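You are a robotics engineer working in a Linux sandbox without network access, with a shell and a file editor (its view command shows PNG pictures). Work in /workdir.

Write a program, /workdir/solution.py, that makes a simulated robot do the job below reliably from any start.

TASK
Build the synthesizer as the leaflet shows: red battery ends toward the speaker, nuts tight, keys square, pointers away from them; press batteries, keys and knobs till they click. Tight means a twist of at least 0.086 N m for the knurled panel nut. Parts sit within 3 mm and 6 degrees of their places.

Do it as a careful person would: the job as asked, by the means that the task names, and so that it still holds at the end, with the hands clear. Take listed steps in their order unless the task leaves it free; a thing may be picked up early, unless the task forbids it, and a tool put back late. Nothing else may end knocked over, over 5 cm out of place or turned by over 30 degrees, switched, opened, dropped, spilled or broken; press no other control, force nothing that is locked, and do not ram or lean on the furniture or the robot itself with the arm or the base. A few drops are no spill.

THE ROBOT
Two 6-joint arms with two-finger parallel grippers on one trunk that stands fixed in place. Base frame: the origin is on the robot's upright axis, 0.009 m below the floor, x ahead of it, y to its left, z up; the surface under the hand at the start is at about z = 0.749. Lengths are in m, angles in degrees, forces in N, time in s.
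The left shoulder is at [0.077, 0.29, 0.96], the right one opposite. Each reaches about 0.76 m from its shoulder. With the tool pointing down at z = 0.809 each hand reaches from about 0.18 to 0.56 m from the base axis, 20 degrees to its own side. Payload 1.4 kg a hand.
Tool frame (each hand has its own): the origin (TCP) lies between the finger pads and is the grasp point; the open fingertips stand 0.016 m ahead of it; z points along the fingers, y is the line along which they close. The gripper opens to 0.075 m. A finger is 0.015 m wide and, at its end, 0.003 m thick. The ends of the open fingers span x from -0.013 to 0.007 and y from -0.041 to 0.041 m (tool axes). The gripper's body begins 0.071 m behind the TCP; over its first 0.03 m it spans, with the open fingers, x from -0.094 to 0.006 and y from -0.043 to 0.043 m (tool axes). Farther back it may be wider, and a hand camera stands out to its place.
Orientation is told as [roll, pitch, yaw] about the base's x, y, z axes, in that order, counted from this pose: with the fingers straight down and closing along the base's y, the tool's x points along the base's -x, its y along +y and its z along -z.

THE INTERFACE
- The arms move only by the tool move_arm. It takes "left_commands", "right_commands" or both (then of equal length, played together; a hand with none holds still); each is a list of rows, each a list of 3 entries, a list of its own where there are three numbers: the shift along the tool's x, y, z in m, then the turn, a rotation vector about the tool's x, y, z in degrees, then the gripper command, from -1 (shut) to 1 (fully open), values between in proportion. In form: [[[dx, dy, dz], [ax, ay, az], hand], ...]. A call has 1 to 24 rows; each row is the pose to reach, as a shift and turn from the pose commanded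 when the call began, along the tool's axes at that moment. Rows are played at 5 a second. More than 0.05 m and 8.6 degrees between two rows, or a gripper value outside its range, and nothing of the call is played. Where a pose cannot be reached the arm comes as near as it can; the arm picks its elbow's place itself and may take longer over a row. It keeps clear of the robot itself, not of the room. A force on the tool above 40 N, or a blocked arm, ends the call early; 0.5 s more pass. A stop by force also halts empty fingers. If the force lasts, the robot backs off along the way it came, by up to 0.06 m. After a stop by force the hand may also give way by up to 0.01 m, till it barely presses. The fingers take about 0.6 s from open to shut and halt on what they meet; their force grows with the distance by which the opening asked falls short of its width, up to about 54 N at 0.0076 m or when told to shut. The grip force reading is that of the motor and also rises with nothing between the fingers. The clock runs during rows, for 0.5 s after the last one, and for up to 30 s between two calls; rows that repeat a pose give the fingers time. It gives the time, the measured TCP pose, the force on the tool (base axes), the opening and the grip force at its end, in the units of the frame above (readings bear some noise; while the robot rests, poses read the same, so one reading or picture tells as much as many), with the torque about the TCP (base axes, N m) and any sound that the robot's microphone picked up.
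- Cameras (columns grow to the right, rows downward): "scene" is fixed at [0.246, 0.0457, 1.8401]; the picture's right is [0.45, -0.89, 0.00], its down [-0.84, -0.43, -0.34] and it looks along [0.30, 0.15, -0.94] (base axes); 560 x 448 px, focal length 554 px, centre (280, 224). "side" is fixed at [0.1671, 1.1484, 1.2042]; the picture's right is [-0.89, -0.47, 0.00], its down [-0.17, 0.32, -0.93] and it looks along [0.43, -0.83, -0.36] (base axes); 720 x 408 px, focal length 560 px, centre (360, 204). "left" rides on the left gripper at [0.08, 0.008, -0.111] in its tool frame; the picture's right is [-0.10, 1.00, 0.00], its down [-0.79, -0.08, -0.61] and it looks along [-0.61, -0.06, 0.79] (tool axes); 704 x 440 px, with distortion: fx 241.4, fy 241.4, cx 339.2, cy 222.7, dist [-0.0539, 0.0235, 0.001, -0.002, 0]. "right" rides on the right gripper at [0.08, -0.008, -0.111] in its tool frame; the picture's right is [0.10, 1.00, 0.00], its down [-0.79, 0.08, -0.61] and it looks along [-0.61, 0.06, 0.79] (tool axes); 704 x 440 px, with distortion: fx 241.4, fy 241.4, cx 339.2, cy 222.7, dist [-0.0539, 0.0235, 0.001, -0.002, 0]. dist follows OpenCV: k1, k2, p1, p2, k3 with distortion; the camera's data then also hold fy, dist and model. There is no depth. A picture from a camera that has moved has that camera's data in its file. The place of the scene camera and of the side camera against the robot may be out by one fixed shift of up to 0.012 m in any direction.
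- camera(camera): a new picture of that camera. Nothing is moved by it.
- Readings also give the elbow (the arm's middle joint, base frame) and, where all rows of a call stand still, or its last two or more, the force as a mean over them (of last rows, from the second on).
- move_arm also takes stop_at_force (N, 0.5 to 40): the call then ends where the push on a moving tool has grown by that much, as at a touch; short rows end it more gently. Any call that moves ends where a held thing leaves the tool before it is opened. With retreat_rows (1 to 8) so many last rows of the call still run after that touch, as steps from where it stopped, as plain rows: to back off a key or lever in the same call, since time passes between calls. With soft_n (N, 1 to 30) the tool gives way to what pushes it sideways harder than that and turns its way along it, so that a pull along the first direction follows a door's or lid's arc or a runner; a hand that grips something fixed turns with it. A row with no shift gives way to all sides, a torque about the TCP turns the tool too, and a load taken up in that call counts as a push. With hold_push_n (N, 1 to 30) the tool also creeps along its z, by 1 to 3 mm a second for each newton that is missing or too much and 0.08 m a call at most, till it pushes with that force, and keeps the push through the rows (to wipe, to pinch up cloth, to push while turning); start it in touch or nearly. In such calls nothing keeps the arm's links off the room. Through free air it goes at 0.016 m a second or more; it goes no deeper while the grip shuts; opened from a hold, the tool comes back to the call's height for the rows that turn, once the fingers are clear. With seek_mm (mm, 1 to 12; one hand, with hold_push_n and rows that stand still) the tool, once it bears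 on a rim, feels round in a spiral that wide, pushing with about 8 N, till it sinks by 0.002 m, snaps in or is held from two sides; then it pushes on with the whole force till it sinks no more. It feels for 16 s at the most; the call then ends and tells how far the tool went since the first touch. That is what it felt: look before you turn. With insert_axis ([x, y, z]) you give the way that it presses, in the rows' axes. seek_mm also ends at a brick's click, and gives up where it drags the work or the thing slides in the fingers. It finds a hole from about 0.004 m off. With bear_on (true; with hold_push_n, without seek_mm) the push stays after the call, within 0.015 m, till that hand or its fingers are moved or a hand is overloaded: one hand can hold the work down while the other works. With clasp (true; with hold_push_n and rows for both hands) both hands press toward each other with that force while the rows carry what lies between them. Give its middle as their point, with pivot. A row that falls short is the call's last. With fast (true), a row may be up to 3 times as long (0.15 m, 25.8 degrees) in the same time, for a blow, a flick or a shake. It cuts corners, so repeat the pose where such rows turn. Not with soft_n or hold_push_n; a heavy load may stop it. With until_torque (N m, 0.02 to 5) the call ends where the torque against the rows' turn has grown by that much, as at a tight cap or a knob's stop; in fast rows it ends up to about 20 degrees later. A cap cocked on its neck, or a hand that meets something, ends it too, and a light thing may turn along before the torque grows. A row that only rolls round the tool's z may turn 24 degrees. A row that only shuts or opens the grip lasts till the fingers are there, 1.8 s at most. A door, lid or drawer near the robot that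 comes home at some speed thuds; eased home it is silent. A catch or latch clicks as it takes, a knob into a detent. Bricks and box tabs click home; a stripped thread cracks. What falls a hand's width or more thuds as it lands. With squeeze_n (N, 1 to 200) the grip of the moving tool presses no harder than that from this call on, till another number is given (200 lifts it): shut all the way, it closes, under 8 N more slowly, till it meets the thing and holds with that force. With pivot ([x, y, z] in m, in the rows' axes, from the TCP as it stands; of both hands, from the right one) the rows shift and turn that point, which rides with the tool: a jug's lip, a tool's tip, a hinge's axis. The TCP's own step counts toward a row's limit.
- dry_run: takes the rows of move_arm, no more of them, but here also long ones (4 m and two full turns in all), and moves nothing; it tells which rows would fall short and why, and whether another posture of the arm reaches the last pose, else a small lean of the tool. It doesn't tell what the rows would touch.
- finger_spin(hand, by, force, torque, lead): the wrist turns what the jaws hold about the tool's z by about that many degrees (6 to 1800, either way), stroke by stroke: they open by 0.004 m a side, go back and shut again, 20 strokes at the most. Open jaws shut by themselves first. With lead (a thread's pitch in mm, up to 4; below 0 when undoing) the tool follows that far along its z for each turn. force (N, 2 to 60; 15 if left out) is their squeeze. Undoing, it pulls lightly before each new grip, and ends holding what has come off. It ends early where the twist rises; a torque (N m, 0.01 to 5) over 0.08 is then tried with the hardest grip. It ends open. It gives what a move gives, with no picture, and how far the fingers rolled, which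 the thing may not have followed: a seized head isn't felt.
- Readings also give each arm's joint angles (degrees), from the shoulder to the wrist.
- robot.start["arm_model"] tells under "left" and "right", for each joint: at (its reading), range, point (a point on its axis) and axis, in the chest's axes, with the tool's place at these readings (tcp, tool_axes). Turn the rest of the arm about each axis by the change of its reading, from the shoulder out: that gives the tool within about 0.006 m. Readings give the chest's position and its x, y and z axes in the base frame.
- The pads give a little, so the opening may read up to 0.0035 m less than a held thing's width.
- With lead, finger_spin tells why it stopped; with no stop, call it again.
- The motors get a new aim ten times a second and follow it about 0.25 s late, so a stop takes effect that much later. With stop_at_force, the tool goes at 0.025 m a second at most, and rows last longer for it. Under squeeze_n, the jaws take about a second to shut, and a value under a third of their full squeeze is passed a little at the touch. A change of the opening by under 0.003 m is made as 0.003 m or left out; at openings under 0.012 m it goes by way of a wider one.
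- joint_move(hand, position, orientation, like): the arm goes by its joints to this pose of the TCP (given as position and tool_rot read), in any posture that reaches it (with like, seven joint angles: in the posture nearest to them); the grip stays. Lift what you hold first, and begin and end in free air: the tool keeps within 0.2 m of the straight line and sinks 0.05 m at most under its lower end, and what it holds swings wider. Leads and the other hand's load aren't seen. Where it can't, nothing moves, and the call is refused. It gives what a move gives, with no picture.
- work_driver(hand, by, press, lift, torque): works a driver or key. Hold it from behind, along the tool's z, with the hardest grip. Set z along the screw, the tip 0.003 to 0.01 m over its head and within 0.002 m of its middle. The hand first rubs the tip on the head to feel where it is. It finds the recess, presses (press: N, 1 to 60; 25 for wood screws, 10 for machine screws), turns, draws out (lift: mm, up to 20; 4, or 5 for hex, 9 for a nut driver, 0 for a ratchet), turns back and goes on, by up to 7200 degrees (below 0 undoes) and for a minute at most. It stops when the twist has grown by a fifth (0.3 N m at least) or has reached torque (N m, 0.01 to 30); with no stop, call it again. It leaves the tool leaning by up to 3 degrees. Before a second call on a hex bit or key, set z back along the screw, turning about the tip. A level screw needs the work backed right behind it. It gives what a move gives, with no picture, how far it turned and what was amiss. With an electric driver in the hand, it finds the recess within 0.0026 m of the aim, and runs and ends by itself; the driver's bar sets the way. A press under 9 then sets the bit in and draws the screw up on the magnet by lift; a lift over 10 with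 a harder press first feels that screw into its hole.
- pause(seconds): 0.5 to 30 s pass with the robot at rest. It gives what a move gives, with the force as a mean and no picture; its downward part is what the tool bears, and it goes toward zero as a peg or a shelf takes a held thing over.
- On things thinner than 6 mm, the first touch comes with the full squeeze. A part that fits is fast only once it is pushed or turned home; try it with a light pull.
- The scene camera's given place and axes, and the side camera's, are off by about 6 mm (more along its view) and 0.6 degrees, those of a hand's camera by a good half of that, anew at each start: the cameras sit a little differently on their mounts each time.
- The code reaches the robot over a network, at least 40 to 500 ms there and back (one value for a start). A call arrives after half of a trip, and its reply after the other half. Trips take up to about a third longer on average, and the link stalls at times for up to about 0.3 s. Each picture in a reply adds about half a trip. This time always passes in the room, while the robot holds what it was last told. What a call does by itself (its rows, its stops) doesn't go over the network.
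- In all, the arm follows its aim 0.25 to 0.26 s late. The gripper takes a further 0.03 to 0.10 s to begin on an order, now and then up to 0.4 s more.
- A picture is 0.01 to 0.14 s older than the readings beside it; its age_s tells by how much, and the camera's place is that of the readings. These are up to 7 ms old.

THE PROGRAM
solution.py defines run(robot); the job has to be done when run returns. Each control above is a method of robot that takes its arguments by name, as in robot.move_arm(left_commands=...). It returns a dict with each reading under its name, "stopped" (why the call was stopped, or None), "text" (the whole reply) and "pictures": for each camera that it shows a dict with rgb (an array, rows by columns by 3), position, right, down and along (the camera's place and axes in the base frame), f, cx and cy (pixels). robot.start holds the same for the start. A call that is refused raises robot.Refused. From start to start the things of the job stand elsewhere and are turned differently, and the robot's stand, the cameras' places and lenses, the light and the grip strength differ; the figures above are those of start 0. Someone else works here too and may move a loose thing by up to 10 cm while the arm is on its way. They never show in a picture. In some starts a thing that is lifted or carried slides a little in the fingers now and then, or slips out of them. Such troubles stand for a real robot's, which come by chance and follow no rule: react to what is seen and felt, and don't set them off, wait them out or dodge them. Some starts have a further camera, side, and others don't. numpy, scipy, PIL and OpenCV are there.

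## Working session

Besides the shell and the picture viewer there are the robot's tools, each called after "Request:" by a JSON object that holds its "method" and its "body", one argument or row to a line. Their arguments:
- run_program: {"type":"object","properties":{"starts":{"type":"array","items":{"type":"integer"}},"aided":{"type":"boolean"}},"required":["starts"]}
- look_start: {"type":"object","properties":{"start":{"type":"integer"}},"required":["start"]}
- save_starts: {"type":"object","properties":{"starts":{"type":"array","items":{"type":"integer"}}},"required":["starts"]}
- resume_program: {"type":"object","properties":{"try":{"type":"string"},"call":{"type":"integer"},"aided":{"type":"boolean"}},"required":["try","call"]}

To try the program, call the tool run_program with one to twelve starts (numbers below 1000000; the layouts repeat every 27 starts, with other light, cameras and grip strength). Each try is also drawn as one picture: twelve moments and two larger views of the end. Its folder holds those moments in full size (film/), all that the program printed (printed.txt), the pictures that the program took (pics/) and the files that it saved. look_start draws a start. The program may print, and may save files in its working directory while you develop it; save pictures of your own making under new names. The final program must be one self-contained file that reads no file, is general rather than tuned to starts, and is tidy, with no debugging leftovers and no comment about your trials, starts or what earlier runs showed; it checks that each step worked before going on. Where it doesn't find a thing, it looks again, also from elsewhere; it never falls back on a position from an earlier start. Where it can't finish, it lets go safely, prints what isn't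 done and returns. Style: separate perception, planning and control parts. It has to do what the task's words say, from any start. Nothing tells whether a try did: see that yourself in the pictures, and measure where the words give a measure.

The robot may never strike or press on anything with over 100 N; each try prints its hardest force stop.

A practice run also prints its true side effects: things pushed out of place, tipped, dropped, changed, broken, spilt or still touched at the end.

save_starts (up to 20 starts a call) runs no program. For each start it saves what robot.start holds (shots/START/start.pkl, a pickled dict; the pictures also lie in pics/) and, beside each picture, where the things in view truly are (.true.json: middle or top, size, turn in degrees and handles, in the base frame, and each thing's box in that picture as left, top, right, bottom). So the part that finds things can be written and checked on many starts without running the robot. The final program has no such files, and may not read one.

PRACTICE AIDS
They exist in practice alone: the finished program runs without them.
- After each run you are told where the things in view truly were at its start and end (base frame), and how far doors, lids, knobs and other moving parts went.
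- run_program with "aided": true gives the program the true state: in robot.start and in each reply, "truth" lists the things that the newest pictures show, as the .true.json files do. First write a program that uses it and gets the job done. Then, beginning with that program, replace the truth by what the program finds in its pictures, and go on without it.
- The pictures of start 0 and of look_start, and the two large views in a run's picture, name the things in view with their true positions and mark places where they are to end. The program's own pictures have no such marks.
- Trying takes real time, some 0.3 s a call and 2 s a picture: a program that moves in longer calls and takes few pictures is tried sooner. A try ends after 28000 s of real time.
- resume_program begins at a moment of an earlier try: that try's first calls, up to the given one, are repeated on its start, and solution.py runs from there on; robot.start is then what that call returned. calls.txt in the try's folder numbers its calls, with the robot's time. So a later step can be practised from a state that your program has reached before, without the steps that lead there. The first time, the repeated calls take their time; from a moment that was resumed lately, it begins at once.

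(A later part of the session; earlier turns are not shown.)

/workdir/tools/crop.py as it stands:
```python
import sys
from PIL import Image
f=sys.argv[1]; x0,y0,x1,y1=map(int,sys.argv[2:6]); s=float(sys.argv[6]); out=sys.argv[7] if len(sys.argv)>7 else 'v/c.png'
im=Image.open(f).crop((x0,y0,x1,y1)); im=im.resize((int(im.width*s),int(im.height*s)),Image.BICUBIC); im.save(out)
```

View /workdir/v/a.png

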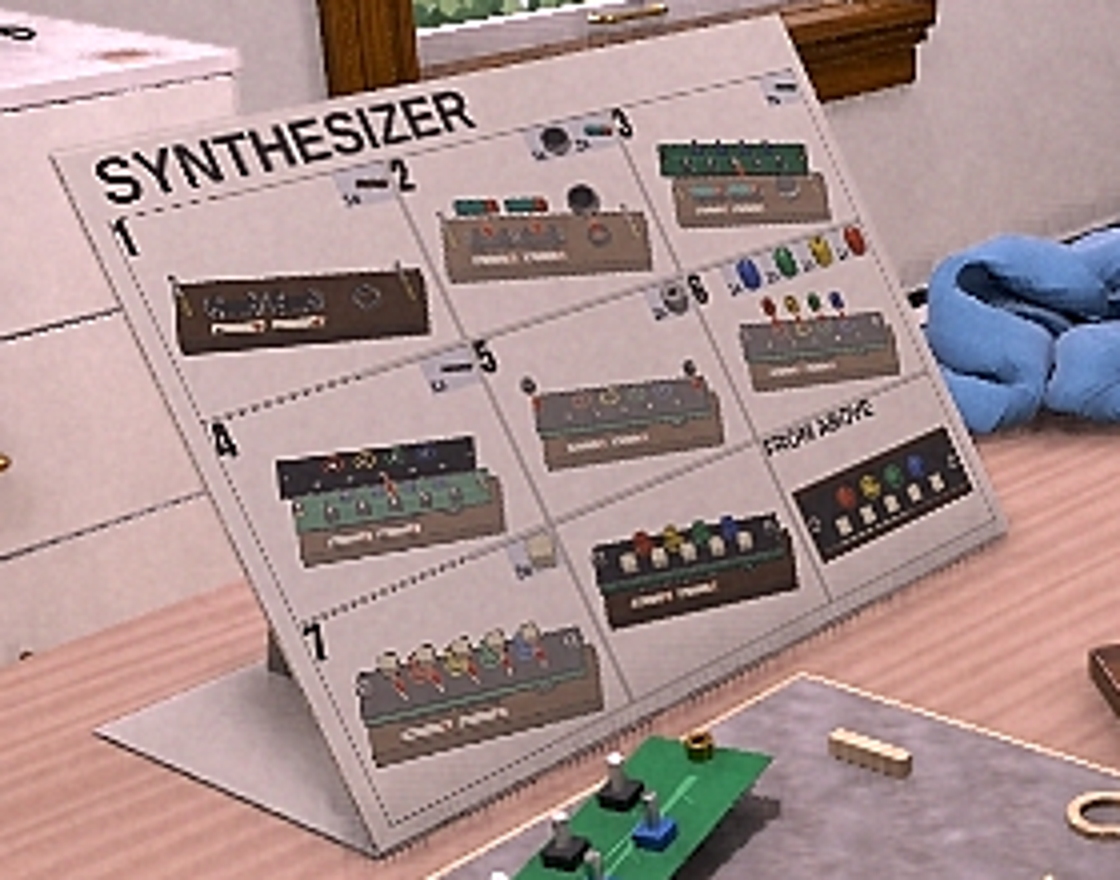

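View /workdir/v/b.png

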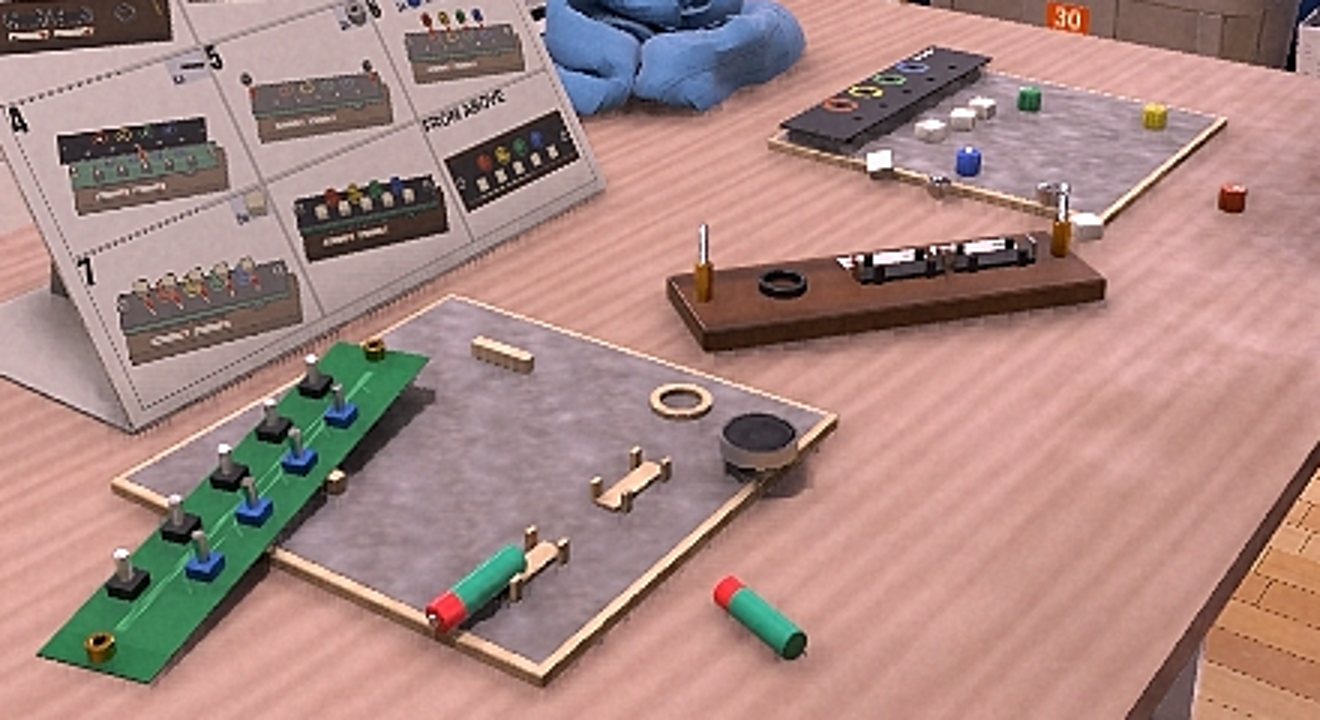

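View /workdir/v/m.png

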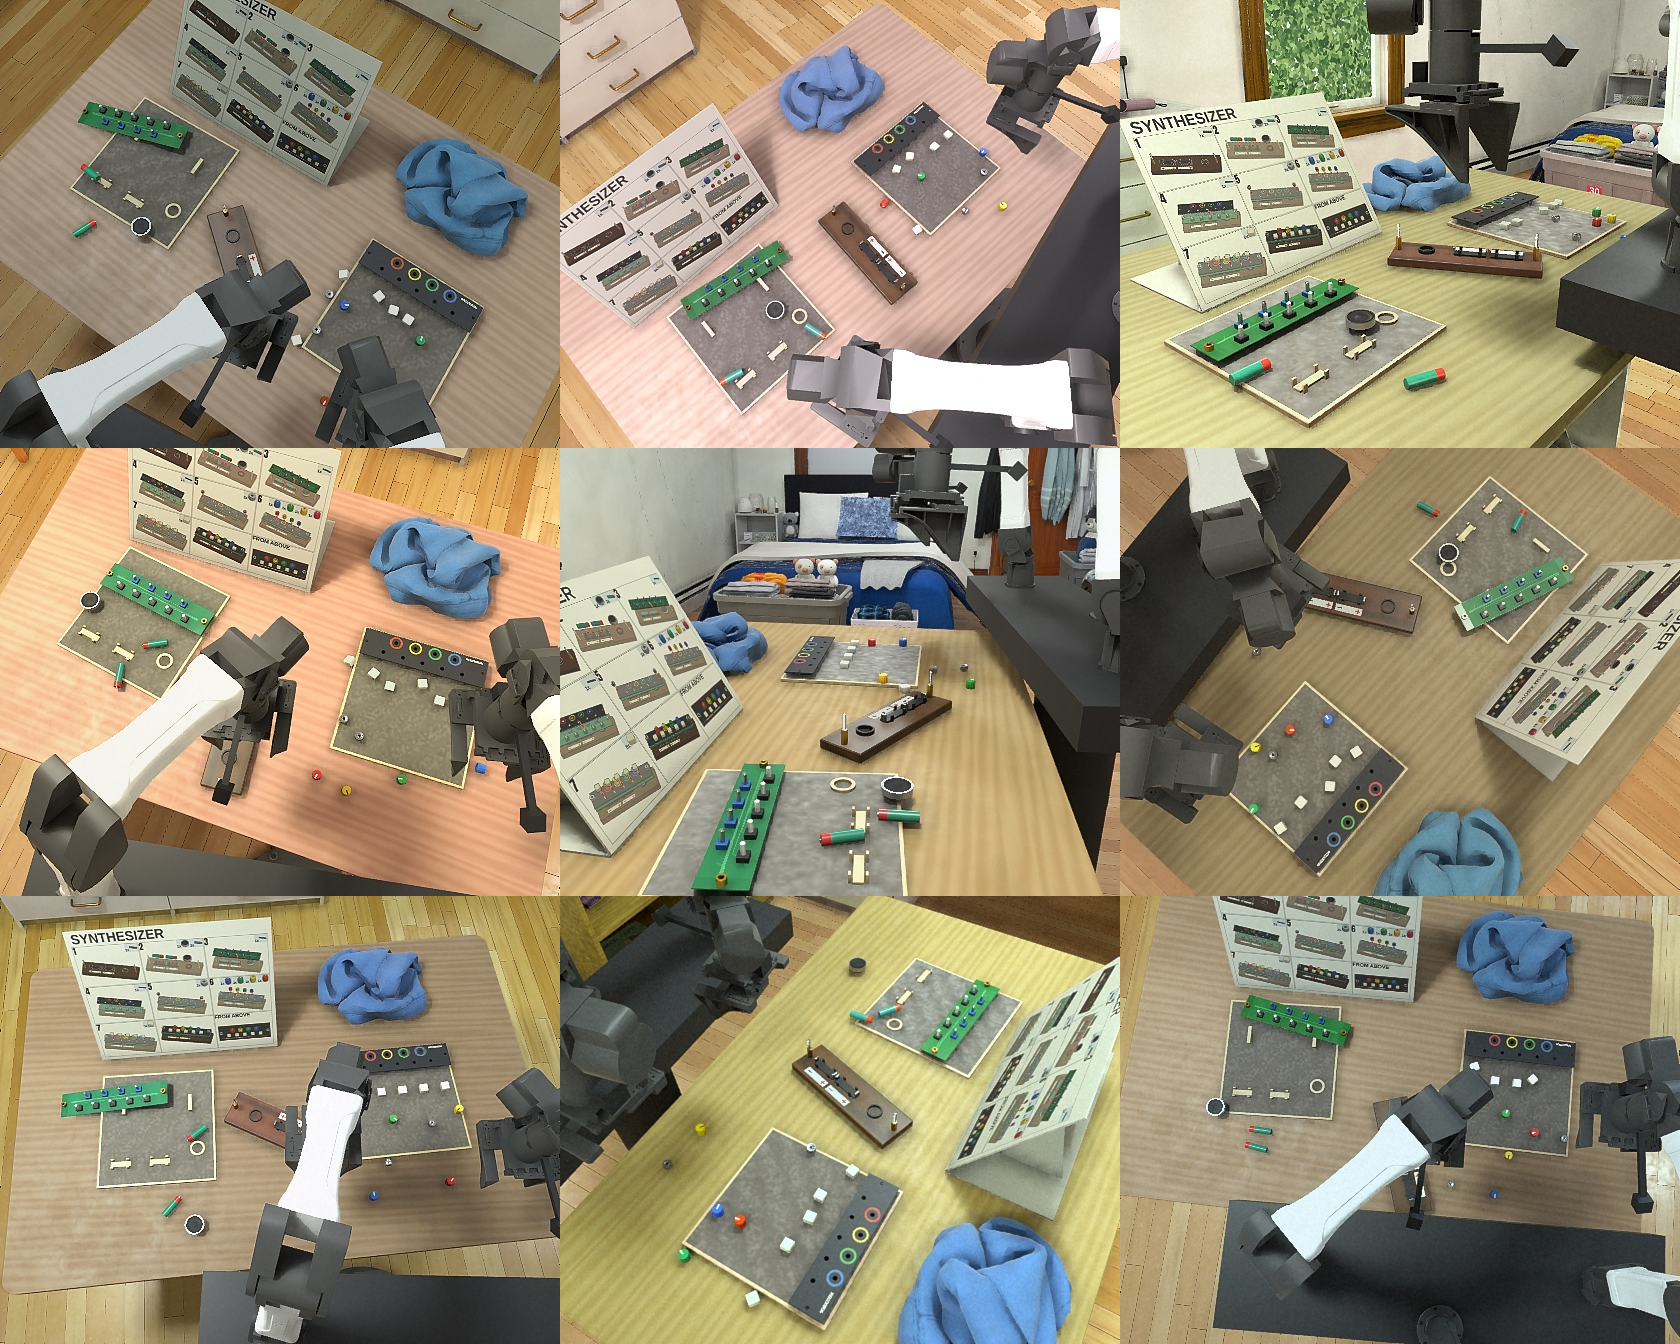

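```bash
cd /workdir; cat > tools/truth.py <<'E'
import json,glob,pickle
def things(i):
    out=[]
    for f in sorted(glob.glob(f'/workdir/shots/{i}/pics/*.true.json')):
        for t in json.load(open(f))['things']:
            if not any(o['name']==t['name'] and o['centre']==t['centre'] for o in out): out.append(t)
    return out
def start(i): return pickle.load(open(f'/workdir/shots/{i}/start.pkl','rb'))
E
python3 - <<'E'
import sys; sys.path.insert(0,'tools')
from truth import *
import numpy as np
for nm in ['synthesizer plinth','circuit board','front panel','speaker']:
    print(nm)
    for i in range(27):
        for t in things(i):
            if t['name']==nm: print(i,t['centre'],t['yaw'],t['tilt'],t['foot_top_z'], t['size'] if i==0 else '', end=' | ' if i%2==0 else '\n')
    print()
print(set((t['name'],tuple(t['size'])) for i in range(27) for t in things(i)))
print(set(k for i in range(27) for t in things(i) for k in t))
E
```

```text
synthesizer plinth
0 [0.487, 0.237, 0.782] 44.0 0 [0.749, 0.815] [0.26, 0.08, 0.066] | 1 [0.47, 0.173, 0.775] -15.0 0 [0.742, 0.808] 
2 [0.43, 0.248, 0.771] 30.0 0 [0.738, 0.804]  | 3 [0.406, 0.155, 0.778] 175.0 0 [0.745, 0.811] 
4 [0.391, 0.241, 0.766] 52.0 0 [0.733, 0.799]  | 5 [0.311, 0.236, 0.777] 20.0 0 [0.744, 0.81] 
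6 [0.48, 0.292, 0.768] 66.0 0 [0.735, 0.801]  | 7 [0.468, 0.124, 0.765] -20.0 0 [0.732, 0.798] 
8 [0.286, 0.098, 0.775] 17.0 0 [0.742, 0.808]  | 9 [0.383, 0.135, 0.769] 154.0 0 [0.736, 0.802] 
10 [0.419, 0.316, 0.779] 7.0 0 [0.746, 0.812]  | 11 [0.377, 0.167, 0.776] 160.0 0 [0.743, 0.809] 
12 [0.431, 0.119, 0.782] -179.0 0 [0.749, 0.815]  | 13 [0.46, 0.232, 0.77] 176.0 0 [0.737, 0.803] 
14 [0.36, 0.285, 0.777] 178.0 0 [0.744, 0.81]  | 15 [0.336, 0.211, 0.768] 156.0 0 [0.735, 0.801] 
16 [0.379, 0.202, 0.775] -14.0 0 [0.742, 0.808]  | 17 [0.517, 0.168, 0.778] -3.0 0 [0.745, 0.811] 
18 [0.373, 0.179, 0.765] 158.0 0 [0.732, 0.798]  | 19 [0.405, 0.155, 0.765] -5.0 0 [0.732, 0.798] 
20 [0.384, 0.247, 0.768] -157.0 0 [0.735, 0.801]  | 21 [0.464, 0.23, 0.763] -166.0 0 [0.73, 0.796] 
22 [0.495, 0.123, 0.764] -4.0 0 [0.731, 0.797]  | 23 [0.397, 0.181, 0.771] 2.0 0 [0.738, 0.804] 
24 [0.397, 0.223, 0.768] 145.0 0 [0.735, 0.801]  | 25 [0.476, 0.232, 0.764] 22.0 0 [0.731, 0.797] 
26 [0.448, 0.224, 0.783] -168.0 0 [0.75, 0.816]  | 
circuit board
0 [0.67, 0.607, 0.776] 97.0 7 [0.749, 0.804] [0.252, 0.058, 0.024] | 1 [0.675, 0.399, 0.768] -111.0 9 [0.749, 0.787] 
2 [0.487, 0.593, 0.768] -85.0 0 [0.756, 0.781]  | 3 [0.649, 0.374, 0.775] -110.0 0 [0.763, 0.787] 
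4 [0.575, 0.526, 0.764] -91.0 0 [0.751, 0.776]  | 5 [0.572, 0.429, 0.772] 61.0 4 [0.752, 0.792] 
6 [0.543, 0.682, 0.763] -84.0 7 [0.735, 0.79]  | 7 [0.587, 0.407, 0.762] -97.0 0 [0.75, 0.774] 
8 [0.58, 0.368, 0.768] -103.0 9 [0.748, 0.789]  | 9 [0.662, 0.419, 0.761] -112.0 3 [0.742, 0.779] 
10 [0.568, 0.563, 0.776] -69.0 0 [0.764, 0.788]  | 11 [0.602, 0.441, 0.767] -88.0 7 [0.743, 0.792] 
12 [0.629, 0.314, 0.779] -104.0 0 [0.767, 0.791]  | 13 [0.546, 0.56, 0.767] 100.0 0 [0.755, 0.779] 
14 [0.468, 0.601, 0.774] 80.0 0 [0.762, 0.786]  | 15 [0.566, 0.529, 0.765] 88.0 0 [0.753, 0.777] 
16 [0.513, 0.56, 0.771] -84.0 8 [0.742, 0.8]  | 17 [0.664, 0.511, 0.776] -90.0 0 [0.763, 0.788] 
18 [0.589, 0.493, 0.757] 95.0 10 [0.74, 0.774]  | 19 [0.656, 0.427, 0.762] -98.0 0 [0.75, 0.774] 
20 [0.608, 0.439, 0.755] -87.0 0 [0.743, 0.767]  | 21 [0.662, 0.589, 0.758] -79.0 7 [0.73, 0.785] 
22 [0.74, 0.313, 0.761] -117.0 0 [0.749, 0.773]  | 23 [0.657, 0.361, 0.768] -69.0 8 [0.738, 0.797] 
24 [0.592, 0.449, 0.765] -95.0 0 [0.753, 0.777]  | 25 [0.569, 0.587, 0.761] -93.0 0 [0.749, 0.773] 
26 [0.73, 0.545, 0.778] -92.0 7 [0.75, 0.806]  | 
front panel
0 [0.611, -0.097, 0.769] -98.0 0 [0.767, 0.77] [0.252, 0.058, 0.003] | 1 [0.574, -0.118, 0.762] -101.0 0 [0.76, 0.763] 
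2 [0.539, -0.019, 0.758] -90.0 0 [0.756, 0.759]  | 3 [0.597, -0.189, 0.764] -99.0 0 [0.763, 0.766] 
4 [0.546, -0.091, 0.753] -97.0 0 [0.751, 0.754]  | 5 [0.542, -0.109, 0.763] -96.0 0 [0.762, 0.765] 
6 [0.659, 0.027, 0.755] -83.0 0 [0.753, 0.756]  | 7 [0.604, -0.147, 0.751] -92.0 0 [0.75, 0.753] 
8 [0.551, -0.152, 0.761] -92.0 0 [0.76, 0.763]  | 9 [0.634, -0.188, 0.755] -93.0 0 [0.754, 0.757] 
10 [0.589, -0.067, 0.765] -91.0 0 [0.764, 0.767]  | 11 [0.622, -0.075, 0.762] -85.0 0 [0.761, 0.764] 
12 [0.529, -0.258, 0.768] -105.0 0 [0.767, 0.77]  | 13 [0.638, -0.005, 0.757] -85.0 0 [0.755, 0.758] 
14 [0.576, -0.029, 0.764] -84.0 0 [0.762, 0.765]  | 15 [0.569, -0.122, 0.755] -92.0 0 [0.753, 0.756] 
16 [0.619, -0.133, 0.761] -87.0 0 [0.76, 0.763]  | 17 [0.64, -0.06, 0.765] -97.0 0 [0.763, 0.766] 
18 [0.559, -0.079, 0.751] -92.0 0 [0.75, 0.753]  | 19 [0.573, -0.121, 0.751] -102.0 0 [0.75, 0.753] 
20 [0.649, 0.006, 0.754] -87.0 0 [0.753, 0.756]  | 21 [0.588, -0.142, 0.75] -103.0 0 [0.748, 0.751] 
22 [0.65, -0.243, 0.751] -105.0 0 [0.749, 0.752]  | 23 [0.58, -0.14, 0.758] -102.0 0 [0.756, 0.759] 
24 [0.526, -0.145, 0.755] -100.0 0 [0.753, 0.756]  | 25 [0.573, -0.03, 0.75] -94.0 0 [0.749, 0.752] 
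26 [0.625, -0.108, 0.769] -103.0 0 [0.768, 0.771]  | 
speaker
0 [0.47, 0.462, 0.767] -3.0 0 [0.757, 0.777] [0.04, 0.04, 0.02] | 1 [0.555, 0.404, 0.76] 165.0 0 [0.75, 0.77] 
2 [0.391, 0.537, 0.756] 42.0 0 [0.746, 0.766]  | 3 [0.62, 0.508, 0.763] -149.0 0 [0.753, 0.773] 
4 [0.393, 0.465, 0.751] -175.0 0 [0.741, 0.761]  | 5 [0.414, 0.422, 0.762] -48.0 0 [0.752, 0.772] 
6 [0.261, 0.473, 0.745] -27.0 0 [0.735, 0.755]  | 7 [0.313, 0.461, 0.742] 55.0 0 [0.732, 0.752] 
8 [0.36, 0.52, 0.76] -138.0 0 [0.75, 0.77]  | 9 [0.401, 0.417, 0.746] 10.0 0 [0.736, 0.756] 
10 [0.458, 0.486, 0.764] -86.0 0 [0.754, 0.774]  | 11 [0.322, 0.529, 0.753] 94.0 0 [0.743, 0.763] 
12 [0.346, 0.389, 0.759] -85.0 0 [0.749, 0.769]  | 13 [0.387, 0.418, 0.751] 141.0 49 [0.724, 0.779] 
14 [0.323, 0.684, 0.758] -72.0 49 [0.734, 0.783]  | 15 [0.403, 0.404, 0.753] -21.0 0 [0.743, 0.763] 
16 [0.358, 0.422, 0.76] -128.0 0 [0.75, 0.77]  | 17 [0.497, 0.412, 0.76] 127.0 49 [0.732, 0.787] 
18 [0.375, 0.576, 0.75] -20.0 0 [0.74, 0.76]  | 19 [0.476, 0.36, 0.75] 164.0 0 [0.74, 0.76] 
20 [0.507, 0.469, 0.753] -111.0 0 [0.743, 0.763]  | 21 [0.495, 0.557, 0.748] -50.0 0 [0.738, 0.758] 
22 [0.621, 0.51, 0.745] 134.0 49 [0.721, 0.77]  | 23 [0.459, 0.482, 0.748] -10.0 0 [0.738, 0.758] 
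24 [0.257, 0.397, 0.745] 2.0 0 [0.735, 0.755]  | 25 [0.495, 0.545, 0.749] -127.0 0 [0.739, 0.759] 
26 [0.522, 0.383, 0.768] -2.0 0 [0.758, 0.778]  | 
{('key cap', (0.018, 0.018, 0.013)), ('synthesizer plinth', (0.26, 0.08, 0.066)), ('knurled panel nut', (0.017, 0.017, 0.013)), ('red knob', (0.018, 0.018, 0.016)), ('speaker', (0.04, 0.04, 0.02)), ('battery', (0.05, 0.014, 0.014)), ('circuit board', (0.252, 0.058, 0.024)), ('front panel', (0.252, 0.058, 0.003)), ('yellow knob', (0.018, 0.018, 0.016)), ('green knob', (0.018, 0.018, 0.016))}
{'name', 'centre', 'box', 'foot_top_z', 'size', 'tilt', 'yaw'}
```

```bash
cd /workdir; python3 - <<'E'
import sys; sys.path.insert(0,'tools')
from truth import *
import numpy as np
for i in range(27):
    s=start(i); p=s['pictures']
    print(i, list(p), 'sc',p['scene']['position'].round(2), p['scene']['f'], 'L',p['left']['f'],p['left']['rgb'].shape[:2], s['left_position'], s['right_position'], s['chest position'][2], len(things(i)))
for nm in ['battery','nut','key cap','knob']:
    a=np.array([t['centre']+[t['tilt']] for i in range(27) for t in things(i) if nm in t['name']])
    print(nm,len(a),a.min(0),a.max(0), sorted(a[a[:,3]>0,3].astype(int).tolist()))
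E
```

```text
0 ['scene', 'right', 'left', 'side'] sc [0.25 0.05 1.84] 554.4 L 241.4 (440, 704) [0.3021, 0.1386, 0.9726] [0.2652, -0.0664, 0.9725] 0.9599 16
1 ['scene', 'right', 'left', 'side'] sc [0.31 0.49 1.81] 483.7 L 241.4 (440, 704) [0.2677, 0.452, 0.9952] [0.3026, -0.1396, 1.0006] 0.9598 16
2 ['scene', 'right', 'left', 'side'] sc [-0.12  1.02  1.14] 583.6 L 241.4 (440, 704) [0.2471, 0.4798, 0.9887] [0.2759, -0.4422, 0.9596] 0.96 16
3 ['scene', 'right', 'left', 'side'] sc [0.15 0.03 1.8 ] 552.6 L 241.4 (440, 704) [0.317, 0.1097, 0.9677] [0.3239, -0.2262, 1.0106] 0.9601 16
4 ['scene', 'right', 'left', 'side'] sc [0.43 1.13 1.15] 590.4 L 241.4 (440, 704) [0.2962, 0.1533, 1.0134] [0.2729, -0.4482, 0.9539] 0.9598 16
5 ['scene', 'right', 'left', 'side'] sc [0.61 0.01 1.79] 535.9 L 241.4 (440, 704) [0.2534, 0.1055, 1.0129] [0.2986, -0.148, 1.0271] 0.9599 16
6 ['scene', 'right', 'left', 'side'] sc [0.11 0.29 1.79] 491.6 L 241.4 (440, 704) [0.3264, 0.2249, 0.9584] [0.3143, -0.1038, 0.958] 0.9601 16
7 ['scene', 'right', 'left', 'side'] sc [ 0.77 -0.44  1.56] 538.5 L 241.4 (440, 704) [0.2674, 0.0565, 0.9553] [0.3037, -0.2509, 1.0283] 0.96 16
8 ['scene', 'right', 'left', 'side'] sc [0.21 0.09 1.83] 488.4 L 241.4 (440, 704) [0.2627, 0.0714, 1.0136] [0.3104, -0.2411, 1.0178] 0.96 16
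9 ['scene', 'right', 'left', 'side'] sc [0.68 0.09 1.87] 525.3 L 241.4 (440, 704) [0.3197, 0.0986, 0.9585] [0.2844, -0.1716, 1.0097] 0.9599 16
10 ['scene', 'right', 'left', 'side'] sc [0.08 0.15 1.82] 544.7 L 241.4 (440, 704) [0.2974, 0.153, 0.9691] [0.3107, -0.1236, 0.9691] 0.96 16
11 ['scene', 'right', 'left', 'side'] sc [ 0.72 -0.13  2.14] 615.4 L 241.4 (440, 704) [0.3021, 0.1377, 0.966] [0.3075, -0.1273, 0.9658] 0.96 16
12 ['scene', 'right', 'left', 'side'] sc [0.35 0.82 1.41] 499.3 L 241.4 (440, 704) [0.2732, 0.0116, 0.9727] [0.3181, -0.2325, 0.9718] 0.96 16
13 ['scene', 'right', 'left', 'side'] sc [ 0.86 -0.01  2.08] 615.4 L 241.4 (440, 704) [0.3523, 0.181, 0.961] [0.3208, -0.0934, 0.9606] 0.9599 16
14 ['scene', 'right', 'left', 'side'] sc [ 1.   -0.41  1.57] 597.3 L 241.4 (440, 704) [0.3324, 0.207, 0.9664] [0.2794, -0.4368, 1.0009] 0.96 16
15 ['scene', 'right', 'left', 'side'] sc [ 1.02 -0.21  1.7 ] 536.7 L 241.4 (440, 704) [0.3082, 0.1312, 0.9585] [0.2587, -0.4685, 0.9564] 0.9599 16
16 ['scene', 'right', 'left', 'side'] sc [ 0.9  -0.36  1.56] 456.2 L 241.4 (440, 704) [0.3127, 0.1161, 0.9655] [0.2946, -0.1557, 1.0032] 0.96 16
17 ['scene', 'right', 'left', 'side'] sc [ 0.68 -0.59  1.3 ] 528.2 L 241.4 (440, 704) [0.257, 0.4702, 0.9675] [0.3005, -0.1432, 1.0136] 0.9601 16
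18 ['scene', 'right', 'left', 'side'] sc [ 0.69 -0.61  1.23] 528.1 L 241.4 (440, 704) [0.2714, 0.4529, 0.9834] [0.3118, -0.1201, 0.955] 0.96 16
19 ['scene', 'right', 'left', 'side'] sc [0.75 0.15 1.76] 568.4 L 241.4 (440, 704) [0.3044, 0.1351, 0.9545] [0.3082, -0.125, 0.9552] 0.9599 16
20 ['scene', 'right', 'left', 'side'] sc [0.29 0.19 1.81] 497.8 L 241.4 (440, 704) [0.3297, 0.2173, 0.9937] [0.319, -0.0987, 0.9585] 0.9601 16
21 ['scene', 'right', 'left', 'side'] sc [0.21 0.25 1.85] 482.6 L 241.4 (440, 704) [0.3581, 0.1645, 0.9535] [0.2952, -0.1559, 1.0165] 0.9601 16
22 ['scene', 'right', 'left', 'side'] sc [0.5  0.18 1.83] 488.4 L 241.4 (440, 704) [0.2682, 0.058, 0.9546] [0.3464, -0.32, 0.9759] 0.9599 16
23 ['scene', 'right', 'left', 'side'] sc [0.92 0.32 2.1 ] 611.6 L 241.4 (440, 704) [0.3103, 0.121, 0.9616] [0.3019, -0.1404, 0.9614] 0.96 16
24 ['scene', 'right', 'left', 'side'] sc [0.54 0.08 1.83] 498.2 L 241.4 (440, 704) [0.3121, 0.1156, 0.9588] [0.3739, -0.1854, 0.9584] 0.9599 16
25 ['scene', 'right', 'left', 'side'] sc [1.13 0.08 1.52] 444.3 L 241.4 (440, 704) [0.3603, 0.2328, 0.9544] [0.3216, -0.0856, 0.9543] 0.96 16
26 ['scene', 'right', 'left', 'side'] sc [0.41 0.3  1.89] 481.4 L 241.4 (440, 704) [0.3041, 0.1341, 0.9733] [0.3099, -0.1257, 1.0066] 0.96 16
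battery 54 [0.255 0.284 0.739 8.   ] [  0.694   0.715   0.767 144.   ] [8, 9, 9, 9, 9, 9, 9, 9, 9, 9, 9, 9, 9, 9, 9, 9, 9, 9, 9, 9, 9, 9, 9, 9, 9, 9, 9, 9, 9, 9, 9, 9, 9, 9, 9, 9, 9, 9, 9, 9, 9, 9, 9, 9, 9, 9, 9, 9, 12, 18, 36, 90, 90, 144]
nut 54 [ 0.208 -0.315  0.738  0.   ] [5.27e-01 6.60e-02 7.64e-01 9.00e+01] [90, 90]
key cap 135 [ 0.357 -0.334  0.738  0.   ] [ 0.619  0.116  0.764 90.   ] [29, 30, 32, 33, 35, 41, 90]
knob 81 [ 0.211 -0.325  0.739  0.   ] [ 0.534  0.109  0.766 90.   ] [86, 86, 86, 86, 90, 90, 90, 90, 90]
```

```bash
cd /workdir; python3 - <<'E'
import sys; sys.path.insert(0,'tools')
from truth import *
for i in range(27):
    print(i, [(t['name'],t['centre'],t['tilt'],t['foot_top_z']) for t in things(i) if t['tilt']>10])
E
python3 tools/crop.py shots/0/pics/000_left.png 0 0 704 440 2 v/a.png
python3 tools/crop.py shots/2/pics/000_scene.png 200 0 560 300 3.5 v/b.png
```

```text
0 [('key cap', [0.564, 0.047, 0.761], 30, [0.749, 0.773])]
1 [('knurled panel nut', [0.336, -0.047, 0.75], 90, [0.739, 0.761]), ('key cap', [0.402, 0.06, 0.752], 29, [0.742, 0.763]), ('red knob', [0.503, 0.049, 0.751], 90, [0.739, 0.764])]
2 [('key cap', [0.466, -0.157, 0.749], 33, [0.738, 0.759])]
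3 [('battery', [0.548, 0.354, 0.76], 144, [0.75, 0.769]), ('key cap', [0.571, -0.044, 0.755], 41, [0.745, 0.766])]
4 []
5 []
6 [('battery', [0.301, 0.526, 0.742], 90, [0.735, 0.749]), ('knurled panel nut', [0.407, 0.059, 0.743], 90, [0.732, 0.754])]
7 []
8 []
9 [('key cap', [0.539, -0.329, 0.745], 90, [0.736, 0.754])]
10 []
11 [('green knob', [0.368, -0.1, 0.752], 90, [0.741, 0.762])]
12 [('red knob', [0.392, -0.065, 0.758], 90, [0.745, 0.77]), ('yellow knob', [0.295, -0.164, 0.758], 86, [0.745, 0.77])]
13 [('speaker', [0.387, 0.418, 0.751], 49, [0.724, 0.779])]
14 [('speaker', [0.323, 0.684, 0.758], 49, [0.734, 0.783]), ('battery', [0.352, 0.343, 0.751], 36, [0.741, 0.761])]
15 [('green knob', [0.321, 0.011, 0.744], 90, [0.732, 0.757])]
16 [('battery', [0.318, 0.351, 0.749], 90, [0.742, 0.756])]
17 [('speaker', [0.497, 0.412, 0.76], 49, [0.732, 0.787]), ('battery', [0.467, 0.568, 0.756], 18, [0.744, 0.769]), ('red knob', [0.483, -0.183, 0.754], 90, [0.742, 0.767])]
18 []
19 [('key cap', [0.55, 0.029, 0.742], 32, [0.732, 0.752])]
20 []
21 [('red knob', [0.338, -0.095, 0.739], 86, [0.727, 0.752])]
22 [('speaker', [0.621, 0.51, 0.745], 49, [0.721, 0.77])]
23 [('battery', [0.537, 0.367, 0.758], 12, [0.746, 0.77]), ('red knob', [0.429, -0.265, 0.747], 86, [0.735, 0.759])]
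24 []
25 []
26 [('key cap', [0.52, -0.225, 0.76], 35, [0.75, 0.771]), ('yellow knob', [0.387, -0.04, 0.759], 86, [0.746, 0.771])]
```

View /workdir/v/a.png

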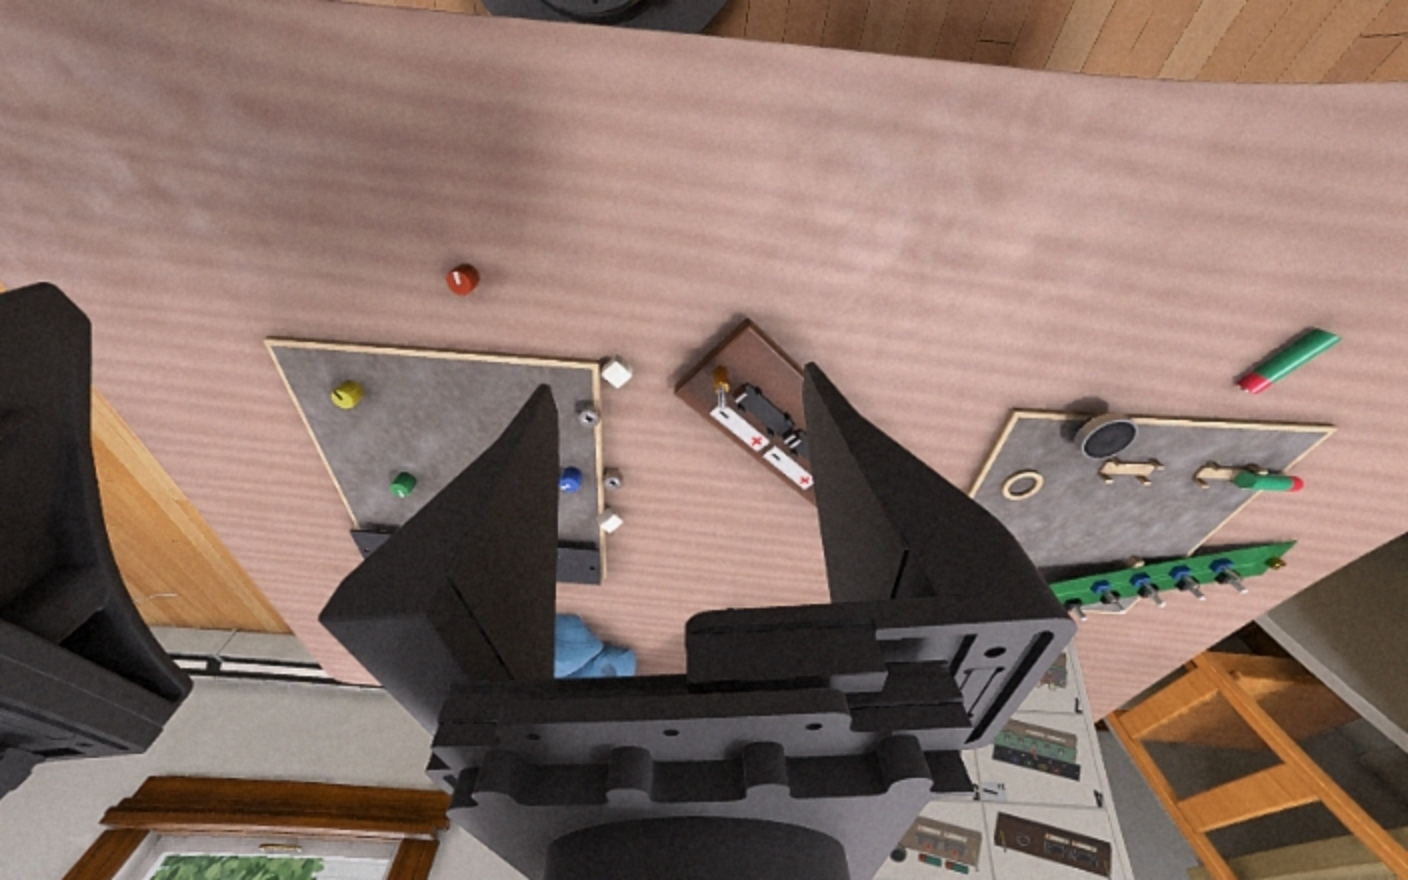

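View /workdir/v/b.png

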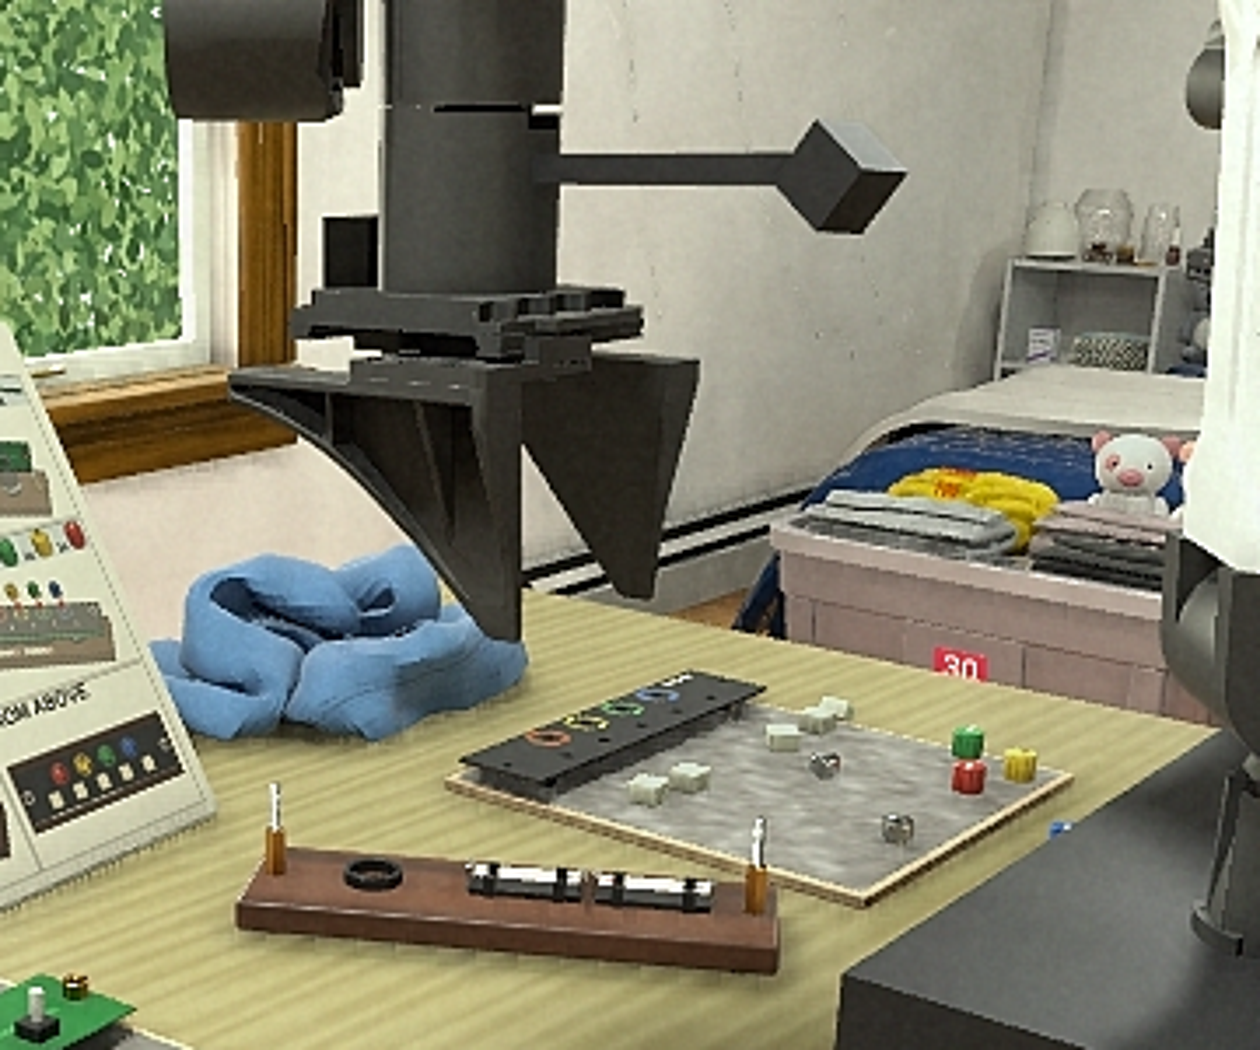

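```bash
cd /workdir; cat > solution.py <<'E'
import numpy as np, time, pickle
from scipy.spatial.transform import Rotation as Rot
R0=np.diag([-1.,1,-1])
def rpy2R(r): return Rot.from_euler('xyz',r,degrees=True).as_matrix()@R0
LOG=[]
def run(robot):
    print([a for a in dir(robot) if not a.startswith('_')])
    s=robot.start
    print(s.keys())
    print(s.get('truth'))
    cmd={h:(np.array(s[h+'_position']),rpy2R(s[h+'_tool_rot'])) for h in ('left','right')}
    def go(h,p,rpy,g=1,**kw):
        p0,Ra=cmd[h]; Rb=rpy2R(rpy); p=np.array(p,float)
        d=Ra.T@(p-p0); rv=Rot.from_matrix(Ra.T@Rb).as_rotvec(degrees=True)
        n=int(max(np.ceil(np.linalg.norm(d)/.03),np.ceil(np.linalg.norm(rv)/7),1))
        rows=[[list(d*k/n),list(rv*k/n),g] for k in range(1,n+1)]
        t=time.time()
        r=robot.move_arm(**{h+'_commands':rows},**kw)
        cmd[h]=(p,Rb)
        print('GO',h,p,rpy,'real',round(time.time()-t,2),list(r['pictures']),r['time'],r[h+'_position'],r[h+'_tool_rot'],r[h+'_wrist_force'],r[h+'_joint angles'],r['stopped'])
        LOG.append(r)
        return r
    def cam(c):
        t=time.time(); r=robot.camera(camera=c); print('CAM',round(time.time()-t,2),list(r.keys()),r['text']); LOG.append(r); return r
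    r=go('left',[.40,.25,.93],[0,0,0]); print(r['text'])
    cam('left')
    go('left',[.40,.25,.93],[0,0,0])
    go('left',[.40,.25,.93],[0,0,0])
    go('left',[.487,.237,.86],[0,0,-46]); cam('left'); cam('side')
    go('left',[.487,.237,.83],[0,0,-46]); cam('left')
    go('left',[.5,.5,.9],[0,0,0]); cam('left')
    go('left',[.66,.6,.86],[0,0,0]); cam('left'); cam('side')
    go('left',[.45,.3,.96],[0,0,0])
    go('left',[.62,.3,.93],[0,-30,0]); cam('left'); cam('side')
    go('right',[.5,-.05,.86],[0,0,0]); cam('right')
    go('right',[.6,-.09,.82],[0,0,0]); cam('right')
    go('right',[.44,.05,.82],[0,0,0]); cam('right')
    go('right',[.44,.05,.82],[0,0,0],g=-1); cam('right')
    r=go('right',[.44,.05,.82],[0,0,0],g=-0.5); cam('right'); print(r['text'])
    pickle.dump(LOG,open('log.pkl','wb'))
E
```

```text
(no output)
```

Request:
{"method": "run_program", "body": {
  "starts": [0],
  "aided": true
}}

```text
start 0: the program ran to its end; ended at 26 s after 28 calls; force stops 0; side effects: none; picture: runs/003_start0/film.png
truly, at the start (base frame, m): synthesizer plinth middle [0.487, 0.237, 0.782], turned 44.0 degrees; speaker middle [0.47, 0.462, 0.767], turned -3.0 degrees; circuit board middle [0.67, 0.607, 0.776], turned 97.0 degrees; front panel middle [0.611, -0.097, 0.769], turned -98.0 degrees; battery middle [0.419, 0.572, 0.756], turned -27.0 degrees; battery middle [0.529, 0.625, 0.767], turned 77.0 degrees; knurled panel nut middle [0.439, 0.051, 0.764], turned -71.0 degrees; knurled panel nut middle [0.516, 0.058, 0.756], turned 105.0 degrees; key cap middle [0.541, -0.069, 0.764], turned 7.0 degrees; key cap middle [0.536, -0.102, 0.764], turned -100.0 degrees; key cap middle [0.405, 0.077, 0.756], turned -139.0 degrees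; key cap middle [0.554, -0.032, 0.764], turned 61.0 degrees; key cap middle [0.564, 0.047, 0.761], turned -159.0 degrees; red knob middle [0.327, -0.02, 0.757], turned 86.0 degrees; yellow knob middle [0.41, -0.142, 0.765], turned 109.0 degrees; green knob middle [0.508, -0.137, 0.765], turned -87.0 degrees
truly, at the end (base frame, m): synthesizer plinth middle [0.487, 0.237, 0.782], turned 44.0 degrees; speaker middle [0.47, 0.462, 0.767], turned -3.0 degrees; circuit board middle [0.67, 0.607, 0.776], turned 97.0 degrees; front panel middle [0.611, -0.097, 0.769], turned -98.0 degrees; battery middle [0.419, 0.572, 0.756], turned -27.0 degrees; battery middle [0.529, 0.625, 0.767], turned 77.0 degrees; knurled panel nut middle [0.439, 0.051, 0.764], turned -71.0 degrees; knurled panel nut middle [0.516, 0.058, 0.756], turned 105.0 degrees; key cap middle [0.541, -0.069, 0.764], turned 7.0 degrees; key cap middle [0.536, -0.102, 0.764], turned -100.0 degrees; key cap middle [0.405, 0.077, 0.756], turned -139.0 degrees; key cap middle [0.554, -0.032, 0.764], turned 61.0 degrees; key cap middle [0.564, 0.047, 0.761], turned -159.0 degrees; red knob middle [0.327, -0.02, 0.757], turned 86.0 degrees; yellow knob middle [0.41, -0.142, 0.765], turned 109.0 degrees; green knob middle [0.508, -0.137, 0.765], turned -87.0 degrees
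ictures'] taken
CAM 0.45 ['stopped', 'text', 'taken', 'truth', 'pictures'] taken
GO left [0.45 0.3  0.96] [0, 0, 0] real 1.71 [] 15.0 [0.2587, 0.1858, 0.986] [-0.5, -0.7, -7.2] [0.8, -0.5, 0.6] [26.1, -1.2, 0.0, 104.3, 76.1, 89.8, 18.9] None
GO left [0.62 0.3  0.93] [0, -30, 0] real 0.97 [] 16.9 [0.4227, 0.1646, 0.9617] [-0.3, -30.9, -6.7] [-0.2, 0.0, -0.1] [22.2, 7.3, 0.0, 103.5, 39.2, 97.7, 13.4] None
CAM 0.85 ['stopped', 'text', 'taken', 'truth', 'pictures'] taken
CAM 0.47 ['stopped', 'text', 'taken', 'truth', 'pictures'] taken
GO right [ 0.5  -0.05  0.86] [0, 0, 0] real 1.28 [] 19.6 [0.4699, -0.0466, 0.8786] [1.0, -3.0, 0.1] [-3.9, -2.6, -1.5] [29.3, 65.1, 0.0, 27.2, 84.5, 90.6, 29.2] None
CAM 0.69 ['stopped', 'text', 'taken', 'truth', 'pictures'] taken
GO right [ 0.6  -0.09  0.82] [0, 0, 0] real 0.65 [] 20.9 [0.4762, -0.0511, 0.876] [1.5, -3.2, -0.3] [-0.3, 0.6, 0.3] [28.5, 66.1, 0.0, 25.9, 84.4, 90.2, 28.7] None
CAM 0.55 ['stopped', 'text', 'taken', 'truth', 'pictures'] taken
GO right [0.44 0.05 0.82] [0, 0, 0] real 0.95 [] 22.8 [0.3795, 0.0162, 0.8681] [-0.2, 0.5, 0.3] [2.4, 1.8, 0.4] [41.0, 53.4, 0.0, 52.5, 74.6, 89.8, 40.7] None
CAM 0.64 ['stopped', 'text', 'taken', 'truth', 'pictures'] taken
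GO right [0.44 0.05 0.82] [0, 0, 0] real 0.71 [] 24.3 [0.3805, 0.0174, 0.8693] [0.1, 0.0, 0.1] [2.2, 1.9, 0.7] [41.0, 53.0, 0.0, 52.8, 74.1, 89.9, 40.9] None
CAM 0.56 ['stopped', 'text', 'taken', 'truth', 'pictures'] taken
GO right [0.44 0.05 0.82] [0, 0, 0] real 0.59 [] 25.6 [0.3798, 0.0164, 0.8696] [0.0, 0.2, 0.1] [-0.2, 1.1, -0.2] [41.0, 53.0, 0.0, 52.9, 74.3, 89.9, 40.9] None
CAM 0.55 ['stopped', 'text', 'taken', 'truth', 'pictures'] taken
time: 25.6
left_position: [0.4227, 0.1646, 0.9618]
left_tool_rot: [-0.3, -30.9, -6.7]
left_wrist_force: [-0.1, 0.0, 0.3]
left_mean force: [-0.31, 0.09, 0.29]
left_ft_torque: [0.01, 0.02, 0.01]
left_opening: 0.0751
left_grasp_force: 0.0
left_joint angles: [22.3, 7.3, 0.0, 103.5, 39.2, 97.6, 13.4]
left_elbow: [0.1091, 0.2801, 1.2221]
right_position: [0.3798, 0.0164, 0.8696]
right_tool_rot: [0.0, 0.2, 0.1]
right_wrist_force: [-0.2, 1.1, -0.2]
right_mean force: [0.24, -0.12, -0.63]
right_ft_torque: [0.01, 0.01, 0.01]
right_opening: 0.019
right_grasp_force: 0.0
right_joint angles: [41.0, 53.0, 0.0, 52.9, 74.3, 89.9, 40.9]
right_elbow: [0.2339, -0.1489, 1.1191]
right joints allow a turn about the tool's z of: [70.0, 0.0]
chest position: [-0.0001, 0.0003, 0.9599]
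chest axes: [[1.0, 0.0, 0.0], [0.0, 1.0, 0.0], [0.0, 0.0, 1.0]]
```

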